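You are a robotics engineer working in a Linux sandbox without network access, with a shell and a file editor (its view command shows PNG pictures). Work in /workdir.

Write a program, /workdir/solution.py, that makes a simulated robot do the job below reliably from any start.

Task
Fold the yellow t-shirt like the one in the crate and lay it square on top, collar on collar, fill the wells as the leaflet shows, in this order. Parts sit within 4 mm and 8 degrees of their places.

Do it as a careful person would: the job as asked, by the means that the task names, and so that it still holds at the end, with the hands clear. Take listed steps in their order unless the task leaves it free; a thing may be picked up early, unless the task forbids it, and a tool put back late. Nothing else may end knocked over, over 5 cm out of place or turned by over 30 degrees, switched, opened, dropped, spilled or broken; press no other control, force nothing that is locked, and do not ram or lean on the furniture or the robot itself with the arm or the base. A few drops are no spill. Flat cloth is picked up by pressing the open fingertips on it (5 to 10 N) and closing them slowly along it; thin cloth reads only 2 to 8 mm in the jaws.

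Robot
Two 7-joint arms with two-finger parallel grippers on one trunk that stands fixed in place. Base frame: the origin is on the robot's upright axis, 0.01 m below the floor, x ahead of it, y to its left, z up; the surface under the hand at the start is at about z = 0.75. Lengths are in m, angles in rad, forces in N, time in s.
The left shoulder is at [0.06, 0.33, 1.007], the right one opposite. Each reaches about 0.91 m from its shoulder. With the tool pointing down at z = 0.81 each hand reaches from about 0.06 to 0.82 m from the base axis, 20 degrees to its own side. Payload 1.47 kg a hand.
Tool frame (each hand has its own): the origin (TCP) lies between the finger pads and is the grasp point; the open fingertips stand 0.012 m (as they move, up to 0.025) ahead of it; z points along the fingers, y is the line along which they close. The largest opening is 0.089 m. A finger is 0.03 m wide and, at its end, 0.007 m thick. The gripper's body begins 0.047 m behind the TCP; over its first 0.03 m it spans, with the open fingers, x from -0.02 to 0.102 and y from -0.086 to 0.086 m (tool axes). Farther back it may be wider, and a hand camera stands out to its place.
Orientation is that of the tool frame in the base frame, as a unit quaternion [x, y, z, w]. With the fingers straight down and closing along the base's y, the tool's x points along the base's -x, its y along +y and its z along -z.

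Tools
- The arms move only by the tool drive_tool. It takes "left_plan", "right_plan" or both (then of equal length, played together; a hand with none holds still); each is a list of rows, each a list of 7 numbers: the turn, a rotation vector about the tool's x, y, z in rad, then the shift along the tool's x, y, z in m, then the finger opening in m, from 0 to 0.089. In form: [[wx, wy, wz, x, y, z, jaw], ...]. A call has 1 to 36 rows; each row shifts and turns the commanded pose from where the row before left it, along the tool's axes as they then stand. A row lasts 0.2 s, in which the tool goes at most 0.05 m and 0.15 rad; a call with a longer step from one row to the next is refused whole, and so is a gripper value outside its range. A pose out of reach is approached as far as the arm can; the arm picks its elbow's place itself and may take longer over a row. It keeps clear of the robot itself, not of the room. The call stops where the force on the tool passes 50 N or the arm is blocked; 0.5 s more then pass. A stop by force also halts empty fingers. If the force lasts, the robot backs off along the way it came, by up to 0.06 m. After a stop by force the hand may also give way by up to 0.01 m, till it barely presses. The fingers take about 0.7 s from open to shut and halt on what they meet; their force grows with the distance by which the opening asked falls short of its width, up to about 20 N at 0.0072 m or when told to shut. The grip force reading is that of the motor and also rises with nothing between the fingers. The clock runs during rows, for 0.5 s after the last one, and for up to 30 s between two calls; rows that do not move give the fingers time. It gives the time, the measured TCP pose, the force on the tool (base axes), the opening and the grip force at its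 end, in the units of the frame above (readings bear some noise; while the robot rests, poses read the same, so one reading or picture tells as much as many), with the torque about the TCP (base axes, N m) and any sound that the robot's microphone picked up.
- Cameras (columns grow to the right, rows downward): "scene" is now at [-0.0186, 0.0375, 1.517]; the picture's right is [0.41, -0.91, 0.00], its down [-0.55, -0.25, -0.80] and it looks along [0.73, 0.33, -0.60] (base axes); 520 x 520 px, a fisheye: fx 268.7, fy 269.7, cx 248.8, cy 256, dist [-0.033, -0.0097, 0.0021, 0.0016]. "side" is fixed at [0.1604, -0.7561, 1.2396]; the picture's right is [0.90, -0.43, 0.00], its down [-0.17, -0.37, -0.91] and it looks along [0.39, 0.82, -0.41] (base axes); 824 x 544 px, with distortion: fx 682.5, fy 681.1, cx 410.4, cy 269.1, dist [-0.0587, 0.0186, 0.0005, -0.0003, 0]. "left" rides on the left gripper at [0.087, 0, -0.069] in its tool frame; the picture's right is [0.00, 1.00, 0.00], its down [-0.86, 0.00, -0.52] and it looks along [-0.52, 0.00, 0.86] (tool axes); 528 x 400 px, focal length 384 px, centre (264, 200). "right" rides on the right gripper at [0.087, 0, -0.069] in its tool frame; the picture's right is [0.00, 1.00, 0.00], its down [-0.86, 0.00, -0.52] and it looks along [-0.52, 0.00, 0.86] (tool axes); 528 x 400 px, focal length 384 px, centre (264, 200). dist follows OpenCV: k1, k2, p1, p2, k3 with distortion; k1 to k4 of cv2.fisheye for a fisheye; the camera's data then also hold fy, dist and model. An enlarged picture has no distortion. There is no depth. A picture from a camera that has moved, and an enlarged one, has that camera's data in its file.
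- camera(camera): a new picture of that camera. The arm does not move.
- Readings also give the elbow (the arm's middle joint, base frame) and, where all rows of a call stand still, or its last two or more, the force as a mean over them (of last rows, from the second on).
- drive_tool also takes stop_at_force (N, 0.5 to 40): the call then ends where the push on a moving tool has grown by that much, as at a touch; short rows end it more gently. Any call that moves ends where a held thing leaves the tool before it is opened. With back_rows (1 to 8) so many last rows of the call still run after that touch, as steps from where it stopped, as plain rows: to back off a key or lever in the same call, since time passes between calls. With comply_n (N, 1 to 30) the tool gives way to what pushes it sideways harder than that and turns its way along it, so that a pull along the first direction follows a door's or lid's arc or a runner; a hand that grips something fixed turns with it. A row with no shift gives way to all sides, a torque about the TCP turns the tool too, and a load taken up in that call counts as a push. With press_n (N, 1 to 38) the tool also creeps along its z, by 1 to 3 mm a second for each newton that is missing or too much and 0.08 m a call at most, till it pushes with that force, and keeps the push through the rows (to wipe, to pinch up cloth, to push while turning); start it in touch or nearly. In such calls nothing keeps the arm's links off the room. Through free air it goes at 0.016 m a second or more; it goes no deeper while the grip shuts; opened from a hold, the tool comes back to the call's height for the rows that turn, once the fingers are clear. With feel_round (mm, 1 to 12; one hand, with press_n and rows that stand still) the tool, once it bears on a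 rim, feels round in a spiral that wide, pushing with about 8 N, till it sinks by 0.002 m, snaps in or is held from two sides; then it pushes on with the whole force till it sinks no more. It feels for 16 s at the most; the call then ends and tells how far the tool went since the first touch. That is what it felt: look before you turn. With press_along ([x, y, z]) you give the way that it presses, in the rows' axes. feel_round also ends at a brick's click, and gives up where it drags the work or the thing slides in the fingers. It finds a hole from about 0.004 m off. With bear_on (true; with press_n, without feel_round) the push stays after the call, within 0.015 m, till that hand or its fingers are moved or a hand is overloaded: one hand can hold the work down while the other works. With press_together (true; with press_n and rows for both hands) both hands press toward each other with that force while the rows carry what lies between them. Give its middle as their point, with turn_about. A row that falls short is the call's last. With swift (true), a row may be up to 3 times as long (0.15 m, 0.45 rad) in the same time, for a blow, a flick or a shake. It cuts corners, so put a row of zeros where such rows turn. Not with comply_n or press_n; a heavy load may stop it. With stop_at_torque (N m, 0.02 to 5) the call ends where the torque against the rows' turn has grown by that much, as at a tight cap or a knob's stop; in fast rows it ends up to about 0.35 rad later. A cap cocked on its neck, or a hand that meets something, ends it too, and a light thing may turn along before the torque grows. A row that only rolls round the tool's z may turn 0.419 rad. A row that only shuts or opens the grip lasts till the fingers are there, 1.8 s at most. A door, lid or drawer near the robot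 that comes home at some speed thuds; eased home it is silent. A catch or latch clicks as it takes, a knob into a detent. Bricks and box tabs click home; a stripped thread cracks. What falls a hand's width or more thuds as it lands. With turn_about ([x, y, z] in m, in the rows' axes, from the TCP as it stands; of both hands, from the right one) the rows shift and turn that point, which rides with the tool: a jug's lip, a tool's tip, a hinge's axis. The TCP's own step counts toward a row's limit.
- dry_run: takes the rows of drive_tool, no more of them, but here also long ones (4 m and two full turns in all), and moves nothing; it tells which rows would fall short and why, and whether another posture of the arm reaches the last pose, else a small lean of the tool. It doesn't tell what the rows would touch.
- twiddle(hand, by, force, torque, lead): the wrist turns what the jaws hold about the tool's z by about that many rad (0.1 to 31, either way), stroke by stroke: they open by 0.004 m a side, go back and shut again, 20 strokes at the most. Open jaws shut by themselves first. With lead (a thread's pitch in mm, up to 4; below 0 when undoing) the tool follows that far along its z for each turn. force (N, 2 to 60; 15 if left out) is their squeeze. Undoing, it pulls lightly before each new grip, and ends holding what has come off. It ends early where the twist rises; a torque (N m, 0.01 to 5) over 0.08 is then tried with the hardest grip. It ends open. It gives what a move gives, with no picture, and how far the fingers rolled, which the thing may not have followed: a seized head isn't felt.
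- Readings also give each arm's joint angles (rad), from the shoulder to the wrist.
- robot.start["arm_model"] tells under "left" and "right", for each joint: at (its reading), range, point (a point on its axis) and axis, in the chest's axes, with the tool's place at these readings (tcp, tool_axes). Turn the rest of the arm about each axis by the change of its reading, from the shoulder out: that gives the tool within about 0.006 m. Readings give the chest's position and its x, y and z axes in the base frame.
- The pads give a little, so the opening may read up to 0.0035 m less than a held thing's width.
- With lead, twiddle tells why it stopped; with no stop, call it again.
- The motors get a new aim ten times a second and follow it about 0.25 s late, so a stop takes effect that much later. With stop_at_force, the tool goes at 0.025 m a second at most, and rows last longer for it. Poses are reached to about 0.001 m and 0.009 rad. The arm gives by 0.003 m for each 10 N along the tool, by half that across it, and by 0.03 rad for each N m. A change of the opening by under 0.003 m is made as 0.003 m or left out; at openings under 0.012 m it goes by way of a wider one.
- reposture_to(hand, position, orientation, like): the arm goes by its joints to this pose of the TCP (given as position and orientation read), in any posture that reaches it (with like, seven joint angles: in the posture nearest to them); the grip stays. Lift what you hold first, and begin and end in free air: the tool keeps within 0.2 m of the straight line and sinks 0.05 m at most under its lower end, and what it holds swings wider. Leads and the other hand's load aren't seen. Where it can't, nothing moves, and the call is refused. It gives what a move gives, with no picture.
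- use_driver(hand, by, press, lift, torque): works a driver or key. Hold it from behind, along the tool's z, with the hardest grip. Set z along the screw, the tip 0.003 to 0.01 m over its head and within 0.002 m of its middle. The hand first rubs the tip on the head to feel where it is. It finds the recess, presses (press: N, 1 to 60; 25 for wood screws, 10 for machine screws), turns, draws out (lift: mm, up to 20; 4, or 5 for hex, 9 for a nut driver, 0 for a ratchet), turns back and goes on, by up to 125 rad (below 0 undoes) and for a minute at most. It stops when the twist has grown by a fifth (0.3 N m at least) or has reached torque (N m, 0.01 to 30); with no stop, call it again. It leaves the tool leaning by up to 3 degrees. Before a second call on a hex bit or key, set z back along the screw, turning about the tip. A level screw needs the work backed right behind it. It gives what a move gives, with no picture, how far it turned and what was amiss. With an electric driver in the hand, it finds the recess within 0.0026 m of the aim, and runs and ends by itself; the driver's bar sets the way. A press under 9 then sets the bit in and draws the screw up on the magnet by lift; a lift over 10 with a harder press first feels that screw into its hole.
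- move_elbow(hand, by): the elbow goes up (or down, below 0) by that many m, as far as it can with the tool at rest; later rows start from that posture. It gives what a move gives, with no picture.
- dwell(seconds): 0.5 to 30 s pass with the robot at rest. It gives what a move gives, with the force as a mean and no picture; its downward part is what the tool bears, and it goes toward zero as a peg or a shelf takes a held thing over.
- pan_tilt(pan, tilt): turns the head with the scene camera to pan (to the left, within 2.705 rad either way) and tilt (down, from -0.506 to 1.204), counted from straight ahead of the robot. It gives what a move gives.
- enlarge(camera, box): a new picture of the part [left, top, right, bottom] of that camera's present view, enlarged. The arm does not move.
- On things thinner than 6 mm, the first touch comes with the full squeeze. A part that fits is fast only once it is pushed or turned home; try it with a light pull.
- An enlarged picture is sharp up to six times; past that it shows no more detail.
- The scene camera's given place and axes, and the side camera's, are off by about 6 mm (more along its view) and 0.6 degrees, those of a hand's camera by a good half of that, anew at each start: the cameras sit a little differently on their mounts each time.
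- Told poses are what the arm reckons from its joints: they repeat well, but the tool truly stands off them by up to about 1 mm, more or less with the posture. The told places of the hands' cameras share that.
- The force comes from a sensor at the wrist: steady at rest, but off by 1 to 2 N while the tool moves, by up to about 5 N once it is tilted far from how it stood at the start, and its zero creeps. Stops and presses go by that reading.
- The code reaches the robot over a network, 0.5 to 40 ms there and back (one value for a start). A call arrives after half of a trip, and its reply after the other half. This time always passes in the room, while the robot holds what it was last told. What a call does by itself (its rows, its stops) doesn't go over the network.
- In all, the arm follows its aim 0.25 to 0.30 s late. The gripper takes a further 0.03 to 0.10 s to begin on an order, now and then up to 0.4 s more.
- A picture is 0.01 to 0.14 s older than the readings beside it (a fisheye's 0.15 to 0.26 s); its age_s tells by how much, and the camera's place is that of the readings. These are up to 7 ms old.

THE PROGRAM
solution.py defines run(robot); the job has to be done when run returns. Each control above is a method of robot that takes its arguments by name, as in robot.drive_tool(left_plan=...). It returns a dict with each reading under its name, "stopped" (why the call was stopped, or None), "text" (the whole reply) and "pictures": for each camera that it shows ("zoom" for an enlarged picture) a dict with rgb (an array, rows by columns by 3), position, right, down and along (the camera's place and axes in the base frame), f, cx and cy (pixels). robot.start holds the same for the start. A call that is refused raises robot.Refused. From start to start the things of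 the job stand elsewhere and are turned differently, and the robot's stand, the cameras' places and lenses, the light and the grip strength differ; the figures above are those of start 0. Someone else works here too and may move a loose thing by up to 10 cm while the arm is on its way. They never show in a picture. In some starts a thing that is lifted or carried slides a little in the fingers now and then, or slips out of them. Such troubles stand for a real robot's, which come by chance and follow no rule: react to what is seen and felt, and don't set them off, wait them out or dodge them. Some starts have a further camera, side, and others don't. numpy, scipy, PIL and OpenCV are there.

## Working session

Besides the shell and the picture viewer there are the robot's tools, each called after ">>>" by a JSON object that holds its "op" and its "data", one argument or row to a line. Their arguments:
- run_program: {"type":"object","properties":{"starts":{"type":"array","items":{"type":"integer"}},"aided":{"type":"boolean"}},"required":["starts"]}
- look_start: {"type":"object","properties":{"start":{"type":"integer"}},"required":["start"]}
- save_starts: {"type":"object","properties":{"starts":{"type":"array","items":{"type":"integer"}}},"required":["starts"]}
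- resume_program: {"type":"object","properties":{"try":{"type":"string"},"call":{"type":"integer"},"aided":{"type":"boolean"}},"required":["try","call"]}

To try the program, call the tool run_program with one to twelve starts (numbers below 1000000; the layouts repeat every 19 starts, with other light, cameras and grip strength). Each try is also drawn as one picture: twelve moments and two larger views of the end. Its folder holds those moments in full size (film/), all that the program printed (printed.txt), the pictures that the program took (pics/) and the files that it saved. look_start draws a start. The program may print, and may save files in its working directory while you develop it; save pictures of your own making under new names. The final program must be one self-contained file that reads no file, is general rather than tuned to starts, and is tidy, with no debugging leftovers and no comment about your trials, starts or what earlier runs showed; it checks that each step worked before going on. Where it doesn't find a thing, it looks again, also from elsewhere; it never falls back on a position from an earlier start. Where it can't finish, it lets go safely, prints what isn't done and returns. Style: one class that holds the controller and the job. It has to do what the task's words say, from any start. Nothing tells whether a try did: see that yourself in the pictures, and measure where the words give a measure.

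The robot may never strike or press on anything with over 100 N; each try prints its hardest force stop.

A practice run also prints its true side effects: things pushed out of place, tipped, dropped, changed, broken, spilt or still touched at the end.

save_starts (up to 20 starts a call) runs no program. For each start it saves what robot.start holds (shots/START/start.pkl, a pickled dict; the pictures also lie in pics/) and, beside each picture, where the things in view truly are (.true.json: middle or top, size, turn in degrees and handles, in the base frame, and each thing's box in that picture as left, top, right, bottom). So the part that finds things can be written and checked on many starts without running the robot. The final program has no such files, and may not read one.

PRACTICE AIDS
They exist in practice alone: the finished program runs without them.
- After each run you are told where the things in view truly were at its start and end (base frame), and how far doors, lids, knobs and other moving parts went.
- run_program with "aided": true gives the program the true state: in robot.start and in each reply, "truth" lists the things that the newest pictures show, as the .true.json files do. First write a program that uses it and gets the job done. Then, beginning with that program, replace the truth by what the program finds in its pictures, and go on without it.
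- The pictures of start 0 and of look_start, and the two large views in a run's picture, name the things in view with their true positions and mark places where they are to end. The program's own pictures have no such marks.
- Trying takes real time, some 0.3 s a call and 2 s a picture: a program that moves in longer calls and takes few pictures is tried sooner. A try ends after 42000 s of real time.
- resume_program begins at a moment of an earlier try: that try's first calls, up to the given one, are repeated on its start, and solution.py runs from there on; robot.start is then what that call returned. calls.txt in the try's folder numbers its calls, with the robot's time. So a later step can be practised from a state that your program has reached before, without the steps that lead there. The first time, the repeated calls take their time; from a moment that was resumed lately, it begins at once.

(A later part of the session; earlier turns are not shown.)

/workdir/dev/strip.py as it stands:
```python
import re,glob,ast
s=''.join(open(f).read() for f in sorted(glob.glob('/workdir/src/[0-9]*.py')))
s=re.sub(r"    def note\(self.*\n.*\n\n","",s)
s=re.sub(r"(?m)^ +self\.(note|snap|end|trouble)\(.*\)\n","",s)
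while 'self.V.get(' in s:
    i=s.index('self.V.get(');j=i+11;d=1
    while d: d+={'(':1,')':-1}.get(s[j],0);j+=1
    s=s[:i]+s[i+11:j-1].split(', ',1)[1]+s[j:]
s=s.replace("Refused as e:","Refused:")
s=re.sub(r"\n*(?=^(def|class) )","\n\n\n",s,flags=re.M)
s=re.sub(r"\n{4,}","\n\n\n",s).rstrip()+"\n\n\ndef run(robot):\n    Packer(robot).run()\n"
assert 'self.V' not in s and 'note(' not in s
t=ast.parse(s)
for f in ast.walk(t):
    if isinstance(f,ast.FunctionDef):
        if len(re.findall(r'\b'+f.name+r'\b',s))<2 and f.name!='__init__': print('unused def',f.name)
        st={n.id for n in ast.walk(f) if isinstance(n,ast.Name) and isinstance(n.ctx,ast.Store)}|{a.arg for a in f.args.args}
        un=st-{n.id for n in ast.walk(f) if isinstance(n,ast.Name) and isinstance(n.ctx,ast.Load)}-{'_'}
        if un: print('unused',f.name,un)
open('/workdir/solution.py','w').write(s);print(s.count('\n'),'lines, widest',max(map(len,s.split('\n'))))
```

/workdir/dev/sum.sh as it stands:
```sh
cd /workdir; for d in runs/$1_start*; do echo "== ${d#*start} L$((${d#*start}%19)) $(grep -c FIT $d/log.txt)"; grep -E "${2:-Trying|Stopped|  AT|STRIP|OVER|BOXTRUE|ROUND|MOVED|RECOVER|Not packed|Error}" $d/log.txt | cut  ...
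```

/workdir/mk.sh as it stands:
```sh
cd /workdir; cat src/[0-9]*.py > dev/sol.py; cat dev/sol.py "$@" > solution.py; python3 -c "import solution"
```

>>> {"op": "run_program", "data": {
  "starts": [3003,3006,3008,3010],
  "aided": true
}}

```text
start 3003: the program ran to its end; ended at 938 s after 640 calls; force stops 0; side effects: none; picture: runs/059_start3003/film.png
truly, at the start (base frame, m): yellow t-shirt middle [0.558, 0.772, 0.761], its own corners (two of the hem, then the upper outer ends) [[0.511, 0.736, 0.74], [0.525, 0.788, 0.736], [0.576, 0.743, 0.735], [0.52, 0.913, 0.742]], the middle of its top edge [0.587, 0.82, 0.736], 20% lying open; coffee tin middle [0.46, 0.071, 0.782], turned -86.0 degrees; honey jar middle [0.518, 0.491, 0.767], turned -10.0 degrees; nut tin middle [0.436, -0.067, 0.762], turned 78.0 degrees; soap carton middle [0.466, 0.167, 0.769], turned -174.0 degrees; gift crate middle [0.66, 0.201, 0.752], turned -85.0 degrees; folded yellow t-shirt middle [0.653, 0.251, 0.753], turned -85.0 degrees
truly, at the end (base frame, m): yellow t-shirt middle [0.558, 0.772, 0.761], its own corners (two of the hem, then the upper outer ends) [[0.511, 0.736, 0.74], [0.525, 0.788, 0.736], [0.576, 0.743, 0.735], [0.52, 0.913, 0.742]], the middle of its top edge [0.587, 0.82, 0.736], 20% lying open; coffee tin middle [0.598, 0.065, 0.79], turned -73.0 degrees; honey jar middle [0.67, 0.071, 0.775], turned -42.0 degrees; nut tin middle [0.741, 0.077, 0.77], turned 120.0 degrees; soap carton middle [0.814, 0.082, 0.777], turned -176.0 degrees

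start 3006: the program ran to its end; ended at 1544 s after 1047 calls; force stops 0; side effects: none; picture: runs/059_start3006/film.png
truly, at the start (base frame, m): yellow t-shirt middle [0.252, 0.736, 0.775], its own corners (two of the hem, then the upper outer ends) [[0.214, 0.69, 0.754], [0.215, 0.744, 0.75], [0.276, 0.712, 0.749], [0.181, 0.864, 0.755]], the middle of its top edge [0.269, 0.789, 0.75], 20% lying open; coffee tin middle [0.815, 0.014, 0.796], turned 116.0 degrees; honey jar middle [0.475, 0.403, 0.781], turned 33.0 degrees; nut tin middle [0.612, 0.112, 0.776], turned 122.0 degrees; soap carton middle [0.434, 0.317, 0.783], turned 46.0 degrees
truly, at the end (base frame, m): yellow t-shirt middle [0.252, 0.736, 0.775], its own corners (two of the hem, then the upper outer ends) [[0.214, 0.69, 0.754], [0.215, 0.744, 0.75], [0.276, 0.712, 0.749], [0.181, 0.864, 0.755]], the middle of its top edge [0.269, 0.789, 0.75], 20% lying open; coffee tin middle [0.71, 0.135, 0.804], turned 122.0 degrees; honey jar middle [0.763, 0.183, 0.789], turned 52.0 degrees; nut tin middle [0.816, 0.231, 0.784], turned 143.0 degrees; soap carton middle [0.871, 0.279, 0.791], turned 41.0 degrees

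start 3008: the program ran to its end; ended at 1200 s after 913 calls; force stops 0; side effects: none; picture: runs/059_start3008/film.png
truly, at the start (base frame, m): yellow t-shirt middle [0.707, 0.258, 0.769], its own corners (two of the hem, then the upper outer ends) [[0.65, 0.239, 0.748], [0.679, 0.284, 0.744], [0.714, 0.224, 0.744], [0.714, 0.404, 0.75]], the middle of its top edge [0.749, 0.294, 0.744], 20% lying open; coffee tin middle [0.548, -0.483, 0.79], turned -23.0 degrees; honey jar middle [0.667, -0.151, 0.775], turned -42.0 degrees; nut tin middle [0.555, -0.688, 0.771], turned 153.0 degrees; soap carton middle [0.566, -0.401, 0.778], turned -131.0 degrees; folded yellow t-shirt middle [0.769, -0.394, 0.761], turned -92.0 degrees
truly, at the end (base frame, m): yellow t-shirt middle [0.707, 0.258, 0.769], its own corners (two of the hem, then the upper outer ends) [[0.65, 0.239, 0.748], [0.679, 0.284, 0.744], [0.714, 0.224, 0.744], [0.714, 0.404, 0.75]], the middle of its top edge [0.749, 0.294, 0.744], 20% lying open; coffee tin middle [0.63, -0.567, 0.798], turned 30.0 degrees; honey jar middle [0.702, -0.568, 0.783], turned -57.0 degrees; nut tin middle [0.774, -0.57, 0.779], turned -163.0 degrees; soap carton middle [0.848, -0.571, 0.786], turned 178.0 degrees

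start 3010: the program ran to its end; ended at 864 s after 595 calls; force stops 0; side effects: none; picture: runs/059_start3010/film.png
truly, at the start (base frame, m): yellow t-shirt middle [0.677, 0.432, 0.776], its own corners (two of the hem, then the upper outer ends) [[0.619, 0.421, 0.755], [0.654, 0.462, 0.751], [0.68, 0.398, 0.75], [0.706, 0.576, 0.756]], the middle of its top edge [0.724, 0.462, 0.751], 20% lying open; coffee tin middle [0.507, -0.034, 0.797], turned 165.0 degrees; honey jar middle [0.474, -0.312, 0.782], turned 176.0 degrees; nut tin middle [0.489, -0.451, 0.777], turned 61.0 degrees; soap carton middle [0.504, -0.11, 0.784], turned -134.0 degrees; gift crate middle [0.706, -0.203, 0.767], turned -91.0 degrees; folded yellow t-shirt middle [0.704, -0.153, 0.768], turned -92.0 degrees
truly, at the end (base frame, m): yellow t-shirt middle [0.677, 0.432, 0.776], its own corners (two of the hem, then the upper outer ends) [[0.619, 0.421, 0.755], [0.654, 0.462, 0.751], [0.68, 0.398, 0.75], [0.706, 0.576, 0.756]], the middle of its top edge [0.724, 0.462, 0.751], 20% lying open; coffee tin middle [0.59, -0.329, 0.805], turned 149.0 degrees; honey jar middle [0.662, -0.332, 0.79], turned 159.0 degrees; nut tin middle [0.734, -0.333, 0.785], turned 92.0 degrees; soap carton middle [0.807, -0.336, 0.792], turned 178.0 degrees
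```

```bash
cd /workdir; r=$(ls runs | tail -1 | cut -c1-3); bash dev/sum.sh $r "BACK|PUSHED|CRATE|slid|Stopped|Error|packed|Trying" | grep -v "does not go into" | cut -c1-130
```

```text
== 3003 L1 0
[230] slid [ 0.2835 -0.1734 -0.0006] False [[-0.2, 2.0, -0.2], [0.2, 2.1, 0.3]]
[268] slid [ 0.2825 -0.4189  0.0189] False [[0.5, -3.1, 0.0], [-0.7, 1.1, -0.1]]
[330] BACK coffee tin left [ 0.0807 -0.4983  0.    ] [ 0.18 -0.43  0.  ]
[494] BACK honey jar left [0.1602 0.6114 0.    ] [ 0.17 -0.42  0.  ]
[643] BACK nut tin left [ 0.037 -0.422  0.   ] [ 0.18 -0.42  0.  ]
[792] BACK soap carton left [ 0.0704 -0.3497  0.    ] [ 0.18 -0.42  0.  ]
[917] slid [ 0.2837 -0.1743 -0.0274] False [[-6.2, 0.3, 2.5]]
[932] PUSHED [ 0.3188 -0.1749 -0.0074] [ 0.2835 -0.1734 -0.0006]
The crate is packed.
[938] CRATE [ 0.3188 -0.1749 -0.0074]
== 3006 L4 0
[284] slid [ 0.2827 -0.186  -0.0006] False [[-2.9, 2.9, -0.2]]
[306] slid [ 0.2847 -0.2502  0.0091] False [[-3.3, 3.6, 0.6]]
[324] slid [ 0.2886 -0.3106  0.0189] False [[-1.7, 2.2, -2.9]]
[342] slid [ 0.2909 -0.375   0.0217] False [[-1.2, 3.0, -0.1]]
[362] slid [ 0.2896 -0.4292  0.0217] False [[2.1, -4.2, 0.1]]
[380] slid [ 0.2872 -0.3598  0.0143] False [[2.0, -2.6, -2.9]]
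[396] slid [ 0.2836 -0.2893  0.0011] False [[2.4, -3.8, 0.6]]
[416] slid [ 0.2824 -0.2199 -0.004 ] False [[2.5, -2.6, -0.3]]
[433] slid [ 0.2816 -0.1855 -0.0091] False [[2.4, 2.3, -0.1]]
Trying again: stopped in row 5 (left hand): the held thing left the tool; the commanded pose is now the measured one
[608] BACK coffee tin left [0.092  0.6011 0.    ] [0.092  0.6011 0.    ]
[809] BACK honey jar left [0.0496 0.6803 0.    ] [0.0496 0.6803 0.    ]
[1006] BACK nut tin left [0.2913 0.6002 0.    ] [0.2913 0.6002 0.    ]
[1211] BACK soap carton left [0.1691 0.6399 0.    ] [0.1691 0.6399 0.    ]
Trying again: stopped in row 4 (left hand): the held thing left the tool; the commanded pose is now the measured one
[1480] slid [ 0.2527 -0.1847  0.0051] False [[-0.2, -5.5, -0.5]]
[1488] PUSHED [ 0.2785 -0.1272 -0.0229] [ 0.2827 -0.186  -0.0006]
[1510] slid [ 0.2783 -0.1275 -0.0269] False [[-3.9, 3.6, 2.0]]
[1530] slid [ 0.2853 -0.1782 -0.0011] False [[3.7, 3.7, -0.3]]
The crate is packed.
[1544] CRATE [ 0.2565 -0.1817  0.0257]
== 3008 L6 0
[192] slid [ 0.2832 -0.1822 -0.0023] False [[4.3, -0.1, 0.1]]
Trying again: stopped in row 6 (right hand): the held thing left the tool; the commanded pose is now the measured one
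[403] BACK coffee tin right [0.0492 0.0499 0.    ] [0.0492 0.0499 0.    ]
[527] BACK honey jar right [ 0.1696 -0.4317  0.    ] [ 0.17 -0.43  0.  ]
Trying again: the fingers do not get round the nut tin
[735] BACK nut tin right [ 0.0496 -0.4977  0.    ] [ 0.15 -0.43  0.  ]
[875] BACK soap carton right [ 0.0599 -0.3195  0.    ] [ 0.15 -0.43  0.  ]
[1136] slid [ 0.2532 -0.1791  0.0006] False [[-3.1, -4.8, 1.2]]
[1142] PUSHED [ 0.2775 -0.1232 -0.0251] [ 0.2832 -0.1823 -0.0017]
[1166] slid [ 0.2773 -0.1229 -0.0246] False [[-2.2, 4.3, 0.1]]
[1186] slid [ 0.2832 -0.1741 -0.0046] False [[5.1, 0.9, 1.2]]
The crate is packed.
[1200] CRATE [ 0.2532 -0.1783  0.0063]
== 3010 L8 0
[228] BACK coffee tin right [ 0.0605 -0.1988  0.    ] [ 0.18 -0.45  0.  ]
[365] BACK honey jar right [ 0.0547 -0.308   0.    ] [ 0.18 -0.45  0.  ]
[508] BACK nut tin right [ 0.0717 -0.4468  0.    ] [ 0.18 -0.44  0.  ]
[662] BACK soap carton right [ 0.063  -0.1197  0.    ] [ 0.18 -0.44  0.  ]
[786] slid [ 0.2839 -0.193  -0.0057] False [[-0.5, -4.3, -0.1]]
Stopped: the fingers do not get a hold on the crate
[843] slid [ 0.2808 -0.1455 -0.0194] False [[-0.9, 5.1, -0.1]]
The crate is packed.
[864] CRATE [ 0.2796 -0.1941 -0.0143]
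```

```bash
cd /workdir; sh mk.sh; python dev/strip.py && python -c "import solution" && cp solution.py tmp/clean060.py
```

```text
1689 lines, widest 149
```

>>> {"op": "run_program", "data": {
  "starts": [3012,3013,3014,3015,3016,3017,3018,3019,3020,3021,3022,3023]
}}

```text
start 3012: the program ran to its end; ended at 824 s after 528 calls; force stops 0; side effects: none; picture: runs/060_start3012/film.png
truly, at the start (base frame, m): yellow t-shirt middle [0.599, 0.34, 0.759], its own corners (two of the hem, then the upper outer ends) [[0.54, 0.328, 0.738], [0.575, 0.369, 0.734], [0.602, 0.305, 0.734], [0.626, 0.483, 0.739]], the middle of its top edge [0.645, 0.37, 0.734], 20% lying open; coffee tin middle [0.541, 0.022, 0.78], turned 136.0 degrees; honey jar middle [0.464, -0.098, 0.765], turned 161.0 degrees; nut tin middle [0.53, -0.49, 0.76], turned -131.0 degrees; soap carton middle [0.524, -0.184, 0.767], turned 22.0 degrees
truly, at the end (base frame, m): yellow t-shirt middle [0.71, -0.17, 0.774], its own corners (two of the hem, then the upper outer ends) [[0.824, -0.149, 0.774], [0.778, -0.195, 0.769], [0.738, -0.113, 0.77], [0.731, -0.22, 0.774]], the middle of its top edge [0.818, -0.147, 0.776], 27% lying open; coffee tin middle [0.626, -0.361, 0.788], turned 105.0 degrees; honey jar middle [0.698, -0.358, 0.773], turned 146.0 degrees; nut tin middle [0.77, -0.354, 0.768], turned -117.0 degrees; soap carton middle [0.842, -0.351, 0.775], turned 3.0 degrees
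The crate is packed.

start 3013: the program ran to its end; ended at 824 s after 536 calls; force stops 0; side effects: none; picture: runs/060_start3013/film.png
truly, at the start (base frame, m): yellow t-shirt middle [0.705, 0.412, 0.757], its own corners (two of the hem, then the upper outer ends) [[0.646, 0.411, 0.736], [0.687, 0.445, 0.732], [0.702, 0.377, 0.732], [0.758, 0.548, 0.738]], the middle of its top edge [0.757, 0.433, 0.732], 20% lying open; coffee tin middle [0.44, -0.295, 0.778], turned 148.0 degrees; honey jar middle [0.51, 0.009, 0.763], turned 116.0 degrees; nut tin middle [0.447, -0.385, 0.759], turned 163.0 degrees; soap carton middle [0.498, -0.098, 0.766], turned 44.0 degrees
truly, at the end (base frame, m): yellow t-shirt middle [0.688, -0.18, 0.771], its own corners (two of the hem, then the upper outer ends) [[0.76, -0.181, 0.765], [0.772, -0.224, 0.768], [0.697, -0.155, 0.764], [0.724, -0.209, 0.769]], the middle of its top edge [0.808, -0.186, 0.767], 27% lying open; coffee tin middle [0.587, -0.357, 0.786], turned 134.0 degrees; honey jar middle [0.659, -0.362, 0.771], turned 56.0 degrees; nut tin middle [0.731, -0.366, 0.767], turned 163.0 degrees; soap carton middle [0.803, -0.37, 0.774], turned -4.0 degrees
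The crate is packed.

start 3014: the program ran to its end; ended at 1594 s after 997 calls; force stops 0; side effects: none; picture: runs/060_start3014/film.png
truly, at the start (base frame, m): yellow t-shirt middle [0.618, 0.437, 0.762], its own corners (two of the hem, then the upper outer ends) [[0.559, 0.428, 0.741], [0.597, 0.467, 0.737], [0.619, 0.402, 0.737], [0.654, 0.578, 0.743]], the middle of its top edge [0.667, 0.463, 0.737], 20% lying open; coffee tin middle [0.539, -0.23, 0.783], turned -155.0 degrees; honey jar middle [0.549, -0.112, 0.768], turned 104.0 degrees; nut tin middle [0.532, -0.397, 0.764], turned -76.0 degrees; soap carton middle [0.554, -0.036, 0.771], turned 80.0 degrees; folded yellow t-shirt middle [0.744, -0.108, 0.754], turned -90.0 degrees; gift crate middle [0.748, -0.157, 0.754], turned -90.0 degrees
truly, at the end (base frame, m): yellow t-shirt middle [0.736, -0.107, 0.777], its own corners (two of the hem, then the upper outer ends) [[0.81, -0.095, 0.776], [0.816, -0.13, 0.774], [0.742, -0.121, 0.769], [0.774, -0.15, 0.782]], the middle of its top edge [0.854, -0.101, 0.769], 27% lying open; coffee tin middle [0.64, -0.288, 0.791], turned -169.0 degrees; honey jar middle [0.714, -0.287, 0.776], turned 89.0 degrees; nut tin middle [0.784, -0.287, 0.772], turned -60.0 degrees; soap carton middle [0.858, -0.287, 0.779], turned 1.0 degrees
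The crate is packed.

start 3015: the program ran to its end; ended at 948 s after 658 calls; force stops 0; side effects: none; picture: runs/060_start3015/film.png
truly, at the start (base frame, m): yellow t-shirt middle [0.67, 0.317, 0.764], its own corners (two of the hem, then the upper outer ends) [[0.611, 0.313, 0.743], [0.65, 0.349, 0.74], [0.669, 0.282, 0.739], [0.715, 0.456, 0.745]], the middle of its top edge [0.72, 0.341, 0.74], 21% lying open; coffee tin middle [0.466, -0.247, 0.785], turned -179.0 degrees; honey jar middle [0.444, -0.131, 0.77], turned -75.0 degrees; nut tin middle [0.41, -0.386, 0.766], turned -109.0 degrees; soap carton middle [0.461, -0.025, 0.773], turned 100.0 degrees; folded yellow t-shirt middle [0.664, -0.228, 0.756], turned -96.0 degrees; gift crate middle [0.663, -0.278, 0.756], turned -95.0 degrees
truly, at the end (base frame, m): yellow t-shirt middle [0.653, -0.218, 0.779], its own corners (two of the hem, then the upper outer ends) [[0.757, -0.209, 0.776], [0.753, -0.261, 0.785], [0.703, -0.178, 0.775], [0.665, -0.263, 0.778]], the middle of its top edge [0.758, -0.221, 0.781], 25% lying open; coffee tin middle [0.542, -0.397, 0.793], turned 166.0 degrees; honey jar middle [0.615, -0.403, 0.778], turned -107.0 degrees; nut tin middle [0.687, -0.41, 0.774], turned -64.0 degrees; soap carton middle [0.76, -0.417, 0.781], turned -5.0 degrees
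Trying again: the fingers do not get round the honey jar
Trying again: stopped in row 6 (right hand): the held thing left the tool; the commanded pose is now the measured one
The crate is packed.

start 3016: the program ran to its end; ended at 741 s after 493 calls; force stops 0; side effects: none; picture: runs/060_start3016/film.png
truly, at the start (base frame, m): yellow t-shirt middle [0.624, 0.377, 0.77], its own corners (two of the hem, then the upper outer ends) [[0.581, 0.337, 0.749], [0.589, 0.39, 0.745], [0.645, 0.349, 0.744], [0.572, 0.514, 0.751]], the middle of its top edge [0.648, 0.427, 0.745], 20% lying open; coffee tin middle [0.472, -0.267, 0.791], turned 8.0 degrees; honey jar middle [0.559, 0.149, 0.776], turned 93.0 degrees; nut tin middle [0.564, -0.444, 0.771], turned 86.0 degrees; soap carton middle [0.476, -0.149, 0.778], turned 85.0 degrees; folded yellow t-shirt middle [0.709, -0.148, 0.762], turned -93.0 degrees; gift crate middle [0.71, -0.198, 0.761], turned -92.0 degrees
truly, at the end (base frame, m): yellow t-shirt middle [0.706, -0.147, 0.785], its own corners (two of the hem, then the upper outer ends) [[0.803, -0.142, 0.784], [0.792, -0.189, 0.789], [0.738, -0.148, 0.778], [0.744, -0.183, 0.782]], the middle of its top edge [0.818, -0.149, 0.778], 27% lying open; coffee tin middle [0.597, -0.323, 0.799], turned -7.0 degrees; honey jar middle [0.669, -0.325, 0.784], turned 48.0 degrees; nut tin middle [0.741, -0.328, 0.779], turned 101.0 degrees; soap carton middle [0.814, -0.331, 0.786], turned -2.0 degrees
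The crate is packed.

start 3017: the program ran to its end; ended at 832 s after 540 calls; force stops 0; side effects: none; picture: runs/060_start3017/film.png
truly, at the start (base frame, m): yellow t-shirt middle [0.639, 0.482, 0.77], its own corners (two of the hem, then the upper outer ends) [[0.589, 0.45, 0.749], [0.607, 0.501, 0.745], [0.655, 0.451, 0.745], [0.611, 0.626, 0.75]], the middle of its top edge [0.672, 0.527, 0.745], 20% lying open; coffee tin middle [0.524, -0.252, 0.791], turned -132.0 degrees; honey jar middle [0.527, -0.061, 0.776], turned 51.0 degrees; nut tin middle [0.542, -0.396, 0.771], turned 108.0 degrees; soap carton middle [0.551, -0.134, 0.778], turned -106.0 degrees
truly, at the end (base frame, m): yellow t-shirt middle [0.703, -0.121, 0.784], its own corners (two of the hem, then the upper outer ends) [[0.792, -0.102, 0.788], [0.817, -0.16, 0.787], [0.729, -0.087, 0.778], [0.737, -0.158, 0.782]], the middle of its top edge [0.812, -0.097, 0.785], 28% lying open; coffee tin middle [0.631, -0.31, 0.799], turned -131.0 degrees; honey jar middle [0.702, -0.301, 0.784], turned 21.0 degrees; nut tin middle [0.774, -0.293, 0.779], turned 124.0 degrees; soap carton middle [0.847, -0.283, 0.786], turned -172.0 degrees
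The crate is packed.

start 3018: the program ran to its end; ended at 876 s after 596 calls; force stops 0; side effects: none; picture: runs/060_start3018/film.png
truly, at the start (base frame, m): yellow t-shirt middle [0.749, 0.433, 0.771], its own corners (two of the hem, then the upper outer ends) [[0.69, 0.421, 0.751], [0.726, 0.462, 0.747], [0.752, 0.398, 0.746], [0.777, 0.576, 0.752]], the middle of its top edge [0.796, 0.462, 0.747], 20% lying open; coffee tin middle [0.473, -0.254, 0.793], turned 105.0 degrees; honey jar middle [0.522, -0.085, 0.778], turned -67.0 degrees; nut tin middle [0.495, -0.425, 0.773], turned 93.0 degrees; soap carton middle [0.525, -0.177, 0.78], turned -113.0 degrees; gift crate middle [0.718, -0.262, 0.763], turned -96.0 degrees; folded yellow t-shirt middle [0.721, -0.213, 0.763], turned -96.0 degrees
truly, at the end (base frame, m): yellow t-shirt middle [0.705, -0.201, 0.787], its own corners (two of the hem, then the upper outer ends) [[0.811, -0.189, 0.779], [0.781, -0.256, 0.789], [0.729, -0.188, 0.779], [0.713, -0.238, 0.792]], the middle of its top edge [0.816, -0.201, 0.78], 27% lying open; coffee tin middle [0.602, -0.378, 0.801], turned 90.0 degrees; honey jar middle [0.674, -0.384, 0.786], turned -159.0 degrees; nut tin middle [0.744, -0.39, 0.781], turned 108.0 degrees; soap carton middle [0.818, -0.397, 0.788], turned 175.0 degrees
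Trying again: stopped in row 5 (right hand): the held thing left the tool; the commanded pose is now the measured one
The crate is packed.

start 3019: the program ran to its end; ended at 961 s after 597 calls; force stops 0; side effects: none; picture: runs/060_start3019/film.png
truly, at the start (base frame, m): yellow t-shirt middle [0.631, 0.654, 0.758], its own corners (two of the hem, then the upper outer ends) [[0.571, 0.647, 0.738], [0.61, 0.685, 0.734], [0.631, 0.619, 0.733], [0.67, 0.795, 0.739]], the middle of its top edge [0.68, 0.68, 0.734], 20% lying open; coffee tin middle [0.498, -0.072, 0.779], turned 155.0 degrees; honey jar middle [0.585, 0.289, 0.764], turned 122.0 degrees; nut tin middle [0.47, 0.091, 0.76], turned 50.0 degrees; soap carton middle [0.568, -0.242, 0.767], turned 159.0 degrees; gift crate middle [0.703, 0.005, 0.75], turned -88.0 degrees; folded yellow t-shirt middle [0.698, 0.055, 0.75], turned -88.0 degrees
truly, at the end (base frame, m): yellow t-shirt middle [0.687, 0.051, 0.772], its own corners (two of the hem, then the upper outer ends) [[0.768, 0.074, 0.769], [0.776, 0.017, 0.769], [0.733, 0.062, 0.765], [0.717, 0.006, 0.773]], the middle of its top edge [0.807, 0.059, 0.768], 27% lying open; coffee tin middle [0.597, -0.132, 0.787], turned 140.0 degrees; honey jar middle [0.67, -0.13, 0.772], turned 91.0 degrees; nut tin middle [0.742, -0.128, 0.768], turned -25.0 degrees; soap carton middle [0.813, -0.127, 0.775], turned -178.0 degrees
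The crate is packed.

start 3020: the program ran to its end; ended at 1006 s after 677 calls; force stops 0; side effects: none; picture: runs/060_start3020/film.png
truly, at the start (base frame, m): yellow t-shirt middle [0.765, 0.374, 0.774], its own corners (two of the hem, then the upper outer ends) [[0.713, 0.346, 0.753], [0.734, 0.395, 0.749], [0.778, 0.342, 0.749], [0.75, 0.519, 0.754]], the middle of its top edge [0.801, 0.416, 0.749], 20% lying open; coffee tin middle [0.542, -0.307, 0.795], turned -84.0 degrees; honey jar middle [0.545, -0.045, 0.78], turned -33.0 degrees; nut tin middle [0.521, -0.49, 0.776], turned -94.0 degrees; soap carton middle [0.53, -0.182, 0.783], turned 57.0 degrees
truly, at the end (base frame, m): yellow t-shirt middle [0.737, -0.21, 0.787], its own corners (two of the hem, then the upper outer ends) [[0.835, -0.212, 0.785], [0.791, -0.29, 0.789], [0.796, -0.159, 0.787], [0.757, -0.257, 0.791]], the middle of its top edge [0.856, -0.208, 0.785], 28% lying open; coffee tin middle [0.63, -0.383, 0.803], turned -92.0 degrees; honey jar middle [0.702, -0.389, 0.788], turned -63.0 degrees; nut tin middle [0.773, -0.394, 0.784], turned -11.0 degrees; soap carton middle [0.845, -0.401, 0.791], turned -4.0 degrees
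Trying again: stopped in row 8 (right hand): the held thing left the tool; the commanded pose is now the measured one
Trying again: stopped in row 8 (right hand): the held thing left the tool; the commanded pose is now the measured one
The crate is packed.

start 3021: the program ran to its end; ended at 820 s after 561 calls; force stops 0; side effects: none; picture: runs/060_start3021/film.png
truly, at the start (base frame, m): yellow t-shirt middle [0.575, 0.616, 0.77], its own corners (two of the hem, then the upper outer ends) [[0.525, 0.582, 0.749], [0.542, 0.634, 0.745], [0.591, 0.585, 0.745], [0.545, 0.759, 0.751]], the middle of its top edge [0.607, 0.661, 0.745], 21% lying open; coffee tin middle [0.451, -0.128, 0.791], turned -78.0 degrees; honey jar middle [0.466, 0.19, 0.776], turned 127.0 degrees; nut tin middle [0.476, -0.235, 0.772], turned -69.0 degrees; soap carton middle [0.588, -0.361, 0.779], turned -87.0 degrees; gift crate middle [0.676, -0.042, 0.762], turned -85.0 degrees; folded yellow t-shirt middle [0.669, 0.007, 0.762], turned -85.0 degrees
truly, at the end (base frame, m): yellow t-shirt middle [0.662, 0.009, 0.785], its own corners (two of the hem, then the upper outer ends) [[0.756, 0.071, 0.784], [0.75, -0.005, 0.787], [0.703, 0.048, 0.777], [0.699, 0.003, 0.787]], the middle of its top edge [0.777, 0.007, 0.776], 27% lying open; coffee tin middle [0.58, -0.182, 0.799], turned -78.0 degrees; honey jar middle [0.654, -0.175, 0.784], turned 84.0 degrees; nut tin middle [0.726, -0.168, 0.78], turned -20.0 degrees; soap carton middle [0.798, -0.162, 0.787], turned 5.0 degrees
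The crate is packed.

start 3022: the program ran to its end; ended at 1075 s after 686 calls; force stops 0; side effects: none; picture: runs/060_start3022/film.png
truly, at the start (base frame, m): yellow t-shirt middle [0.558, 0.773, 0.757], its own corners (two of the hem, then the upper outer ends) [[0.511, 0.736, 0.736], [0.524, 0.789, 0.732], [0.576, 0.743, 0.731], [0.52, 0.914, 0.738]], the middle of its top edge [0.587, 0.82, 0.732], 20% lying open; coffee tin middle [0.46, 0.071, 0.778], turned -86.0 degrees; honey jar middle [0.518, 0.492, 0.763], turned -10.0 degrees; nut tin middle [0.436, -0.067, 0.758], turned 78.0 degrees; soap carton middle [0.466, 0.167, 0.765], turned -174.0 degrees; gift crate middle [0.66, 0.202, 0.748], turned -85.0 degrees; folded yellow t-shirt middle [0.653, 0.251, 0.749], turned -85.0 degrees
truly, at the end (base frame, m): yellow t-shirt middle [0.639, 0.249, 0.771], its own corners (two of the hem, then the upper outer ends) [[0.737, 0.298, 0.768], [0.709, 0.224, 0.767], [0.673, 0.301, 0.768], [0.647, 0.237, 0.767]], the middle of its top edge [0.759, 0.252, 0.765], 27% lying open; coffee tin middle [0.558, 0.064, 0.786], turned -87.0 degrees; honey jar middle [0.629, 0.067, 0.771], turned -57.0 degrees; nut tin middle [0.701, 0.073, 0.766], turned 107.0 degrees; soap carton middle [0.774, 0.078, 0.773], turned -176.0 degrees
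The crate is packed.

start 3023: the program ran to its end; ended at 820 s after 553 calls; force stops 0; side effects: none; picture: runs/060_start3023/film.png
truly, at the start (base frame, m): yellow t-shirt middle [0.602, 0.454, 0.763], its own corners (two of the hem, then the upper outer ends) [[0.548, 0.428, 0.742], [0.572, 0.476, 0.738], [0.614, 0.421, 0.738], [0.592, 0.599, 0.744]], the middle of its top edge [0.64, 0.494, 0.738], 20% lying open; coffee tin middle [0.542, -0.254, 0.784], turned 74.0 degrees; honey jar middle [0.542, 0.045, 0.769], turned -117.0 degrees; nut tin middle [0.546, -0.369, 0.765], turned -167.0 degrees; soap carton middle [0.532, -0.102, 0.772], turned -70.0 degrees; folded yellow t-shirt middle [0.753, -0.124, 0.755], turned -89.0 degrees; gift crate middle [0.757, -0.174, 0.755], turned -89.0 degrees
truly, at the end (base frame, m): yellow t-shirt middle [0.747, -0.126, 0.779], its own corners (two of the hem, then the upper outer ends) [[0.837, -0.1, 0.781], [0.817, -0.155, 0.783], [0.762, -0.092, 0.778], [0.791, -0.162, 0.788]], the middle of its top edge [0.863, -0.15, 0.767], 27% lying open; coffee tin middle [0.653, -0.304, 0.792], turned 74.0 degrees; honey jar middle [0.726, -0.302, 0.777], turned -146.0 degrees; nut tin middle [0.798, -0.3, 0.773], turned -166.0 degrees; soap carton middle [0.871, -0.298, 0.78], turned -178.0 degrees
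The crate is packed.
```

```bash
cd /workdir && cmp solution.py tmp/clean060.py && echo same && python dev/fin.py '060_*' 4 && ls tries | tail -20
```

```text
samels: cannot access 'tries': No such file or directory
```

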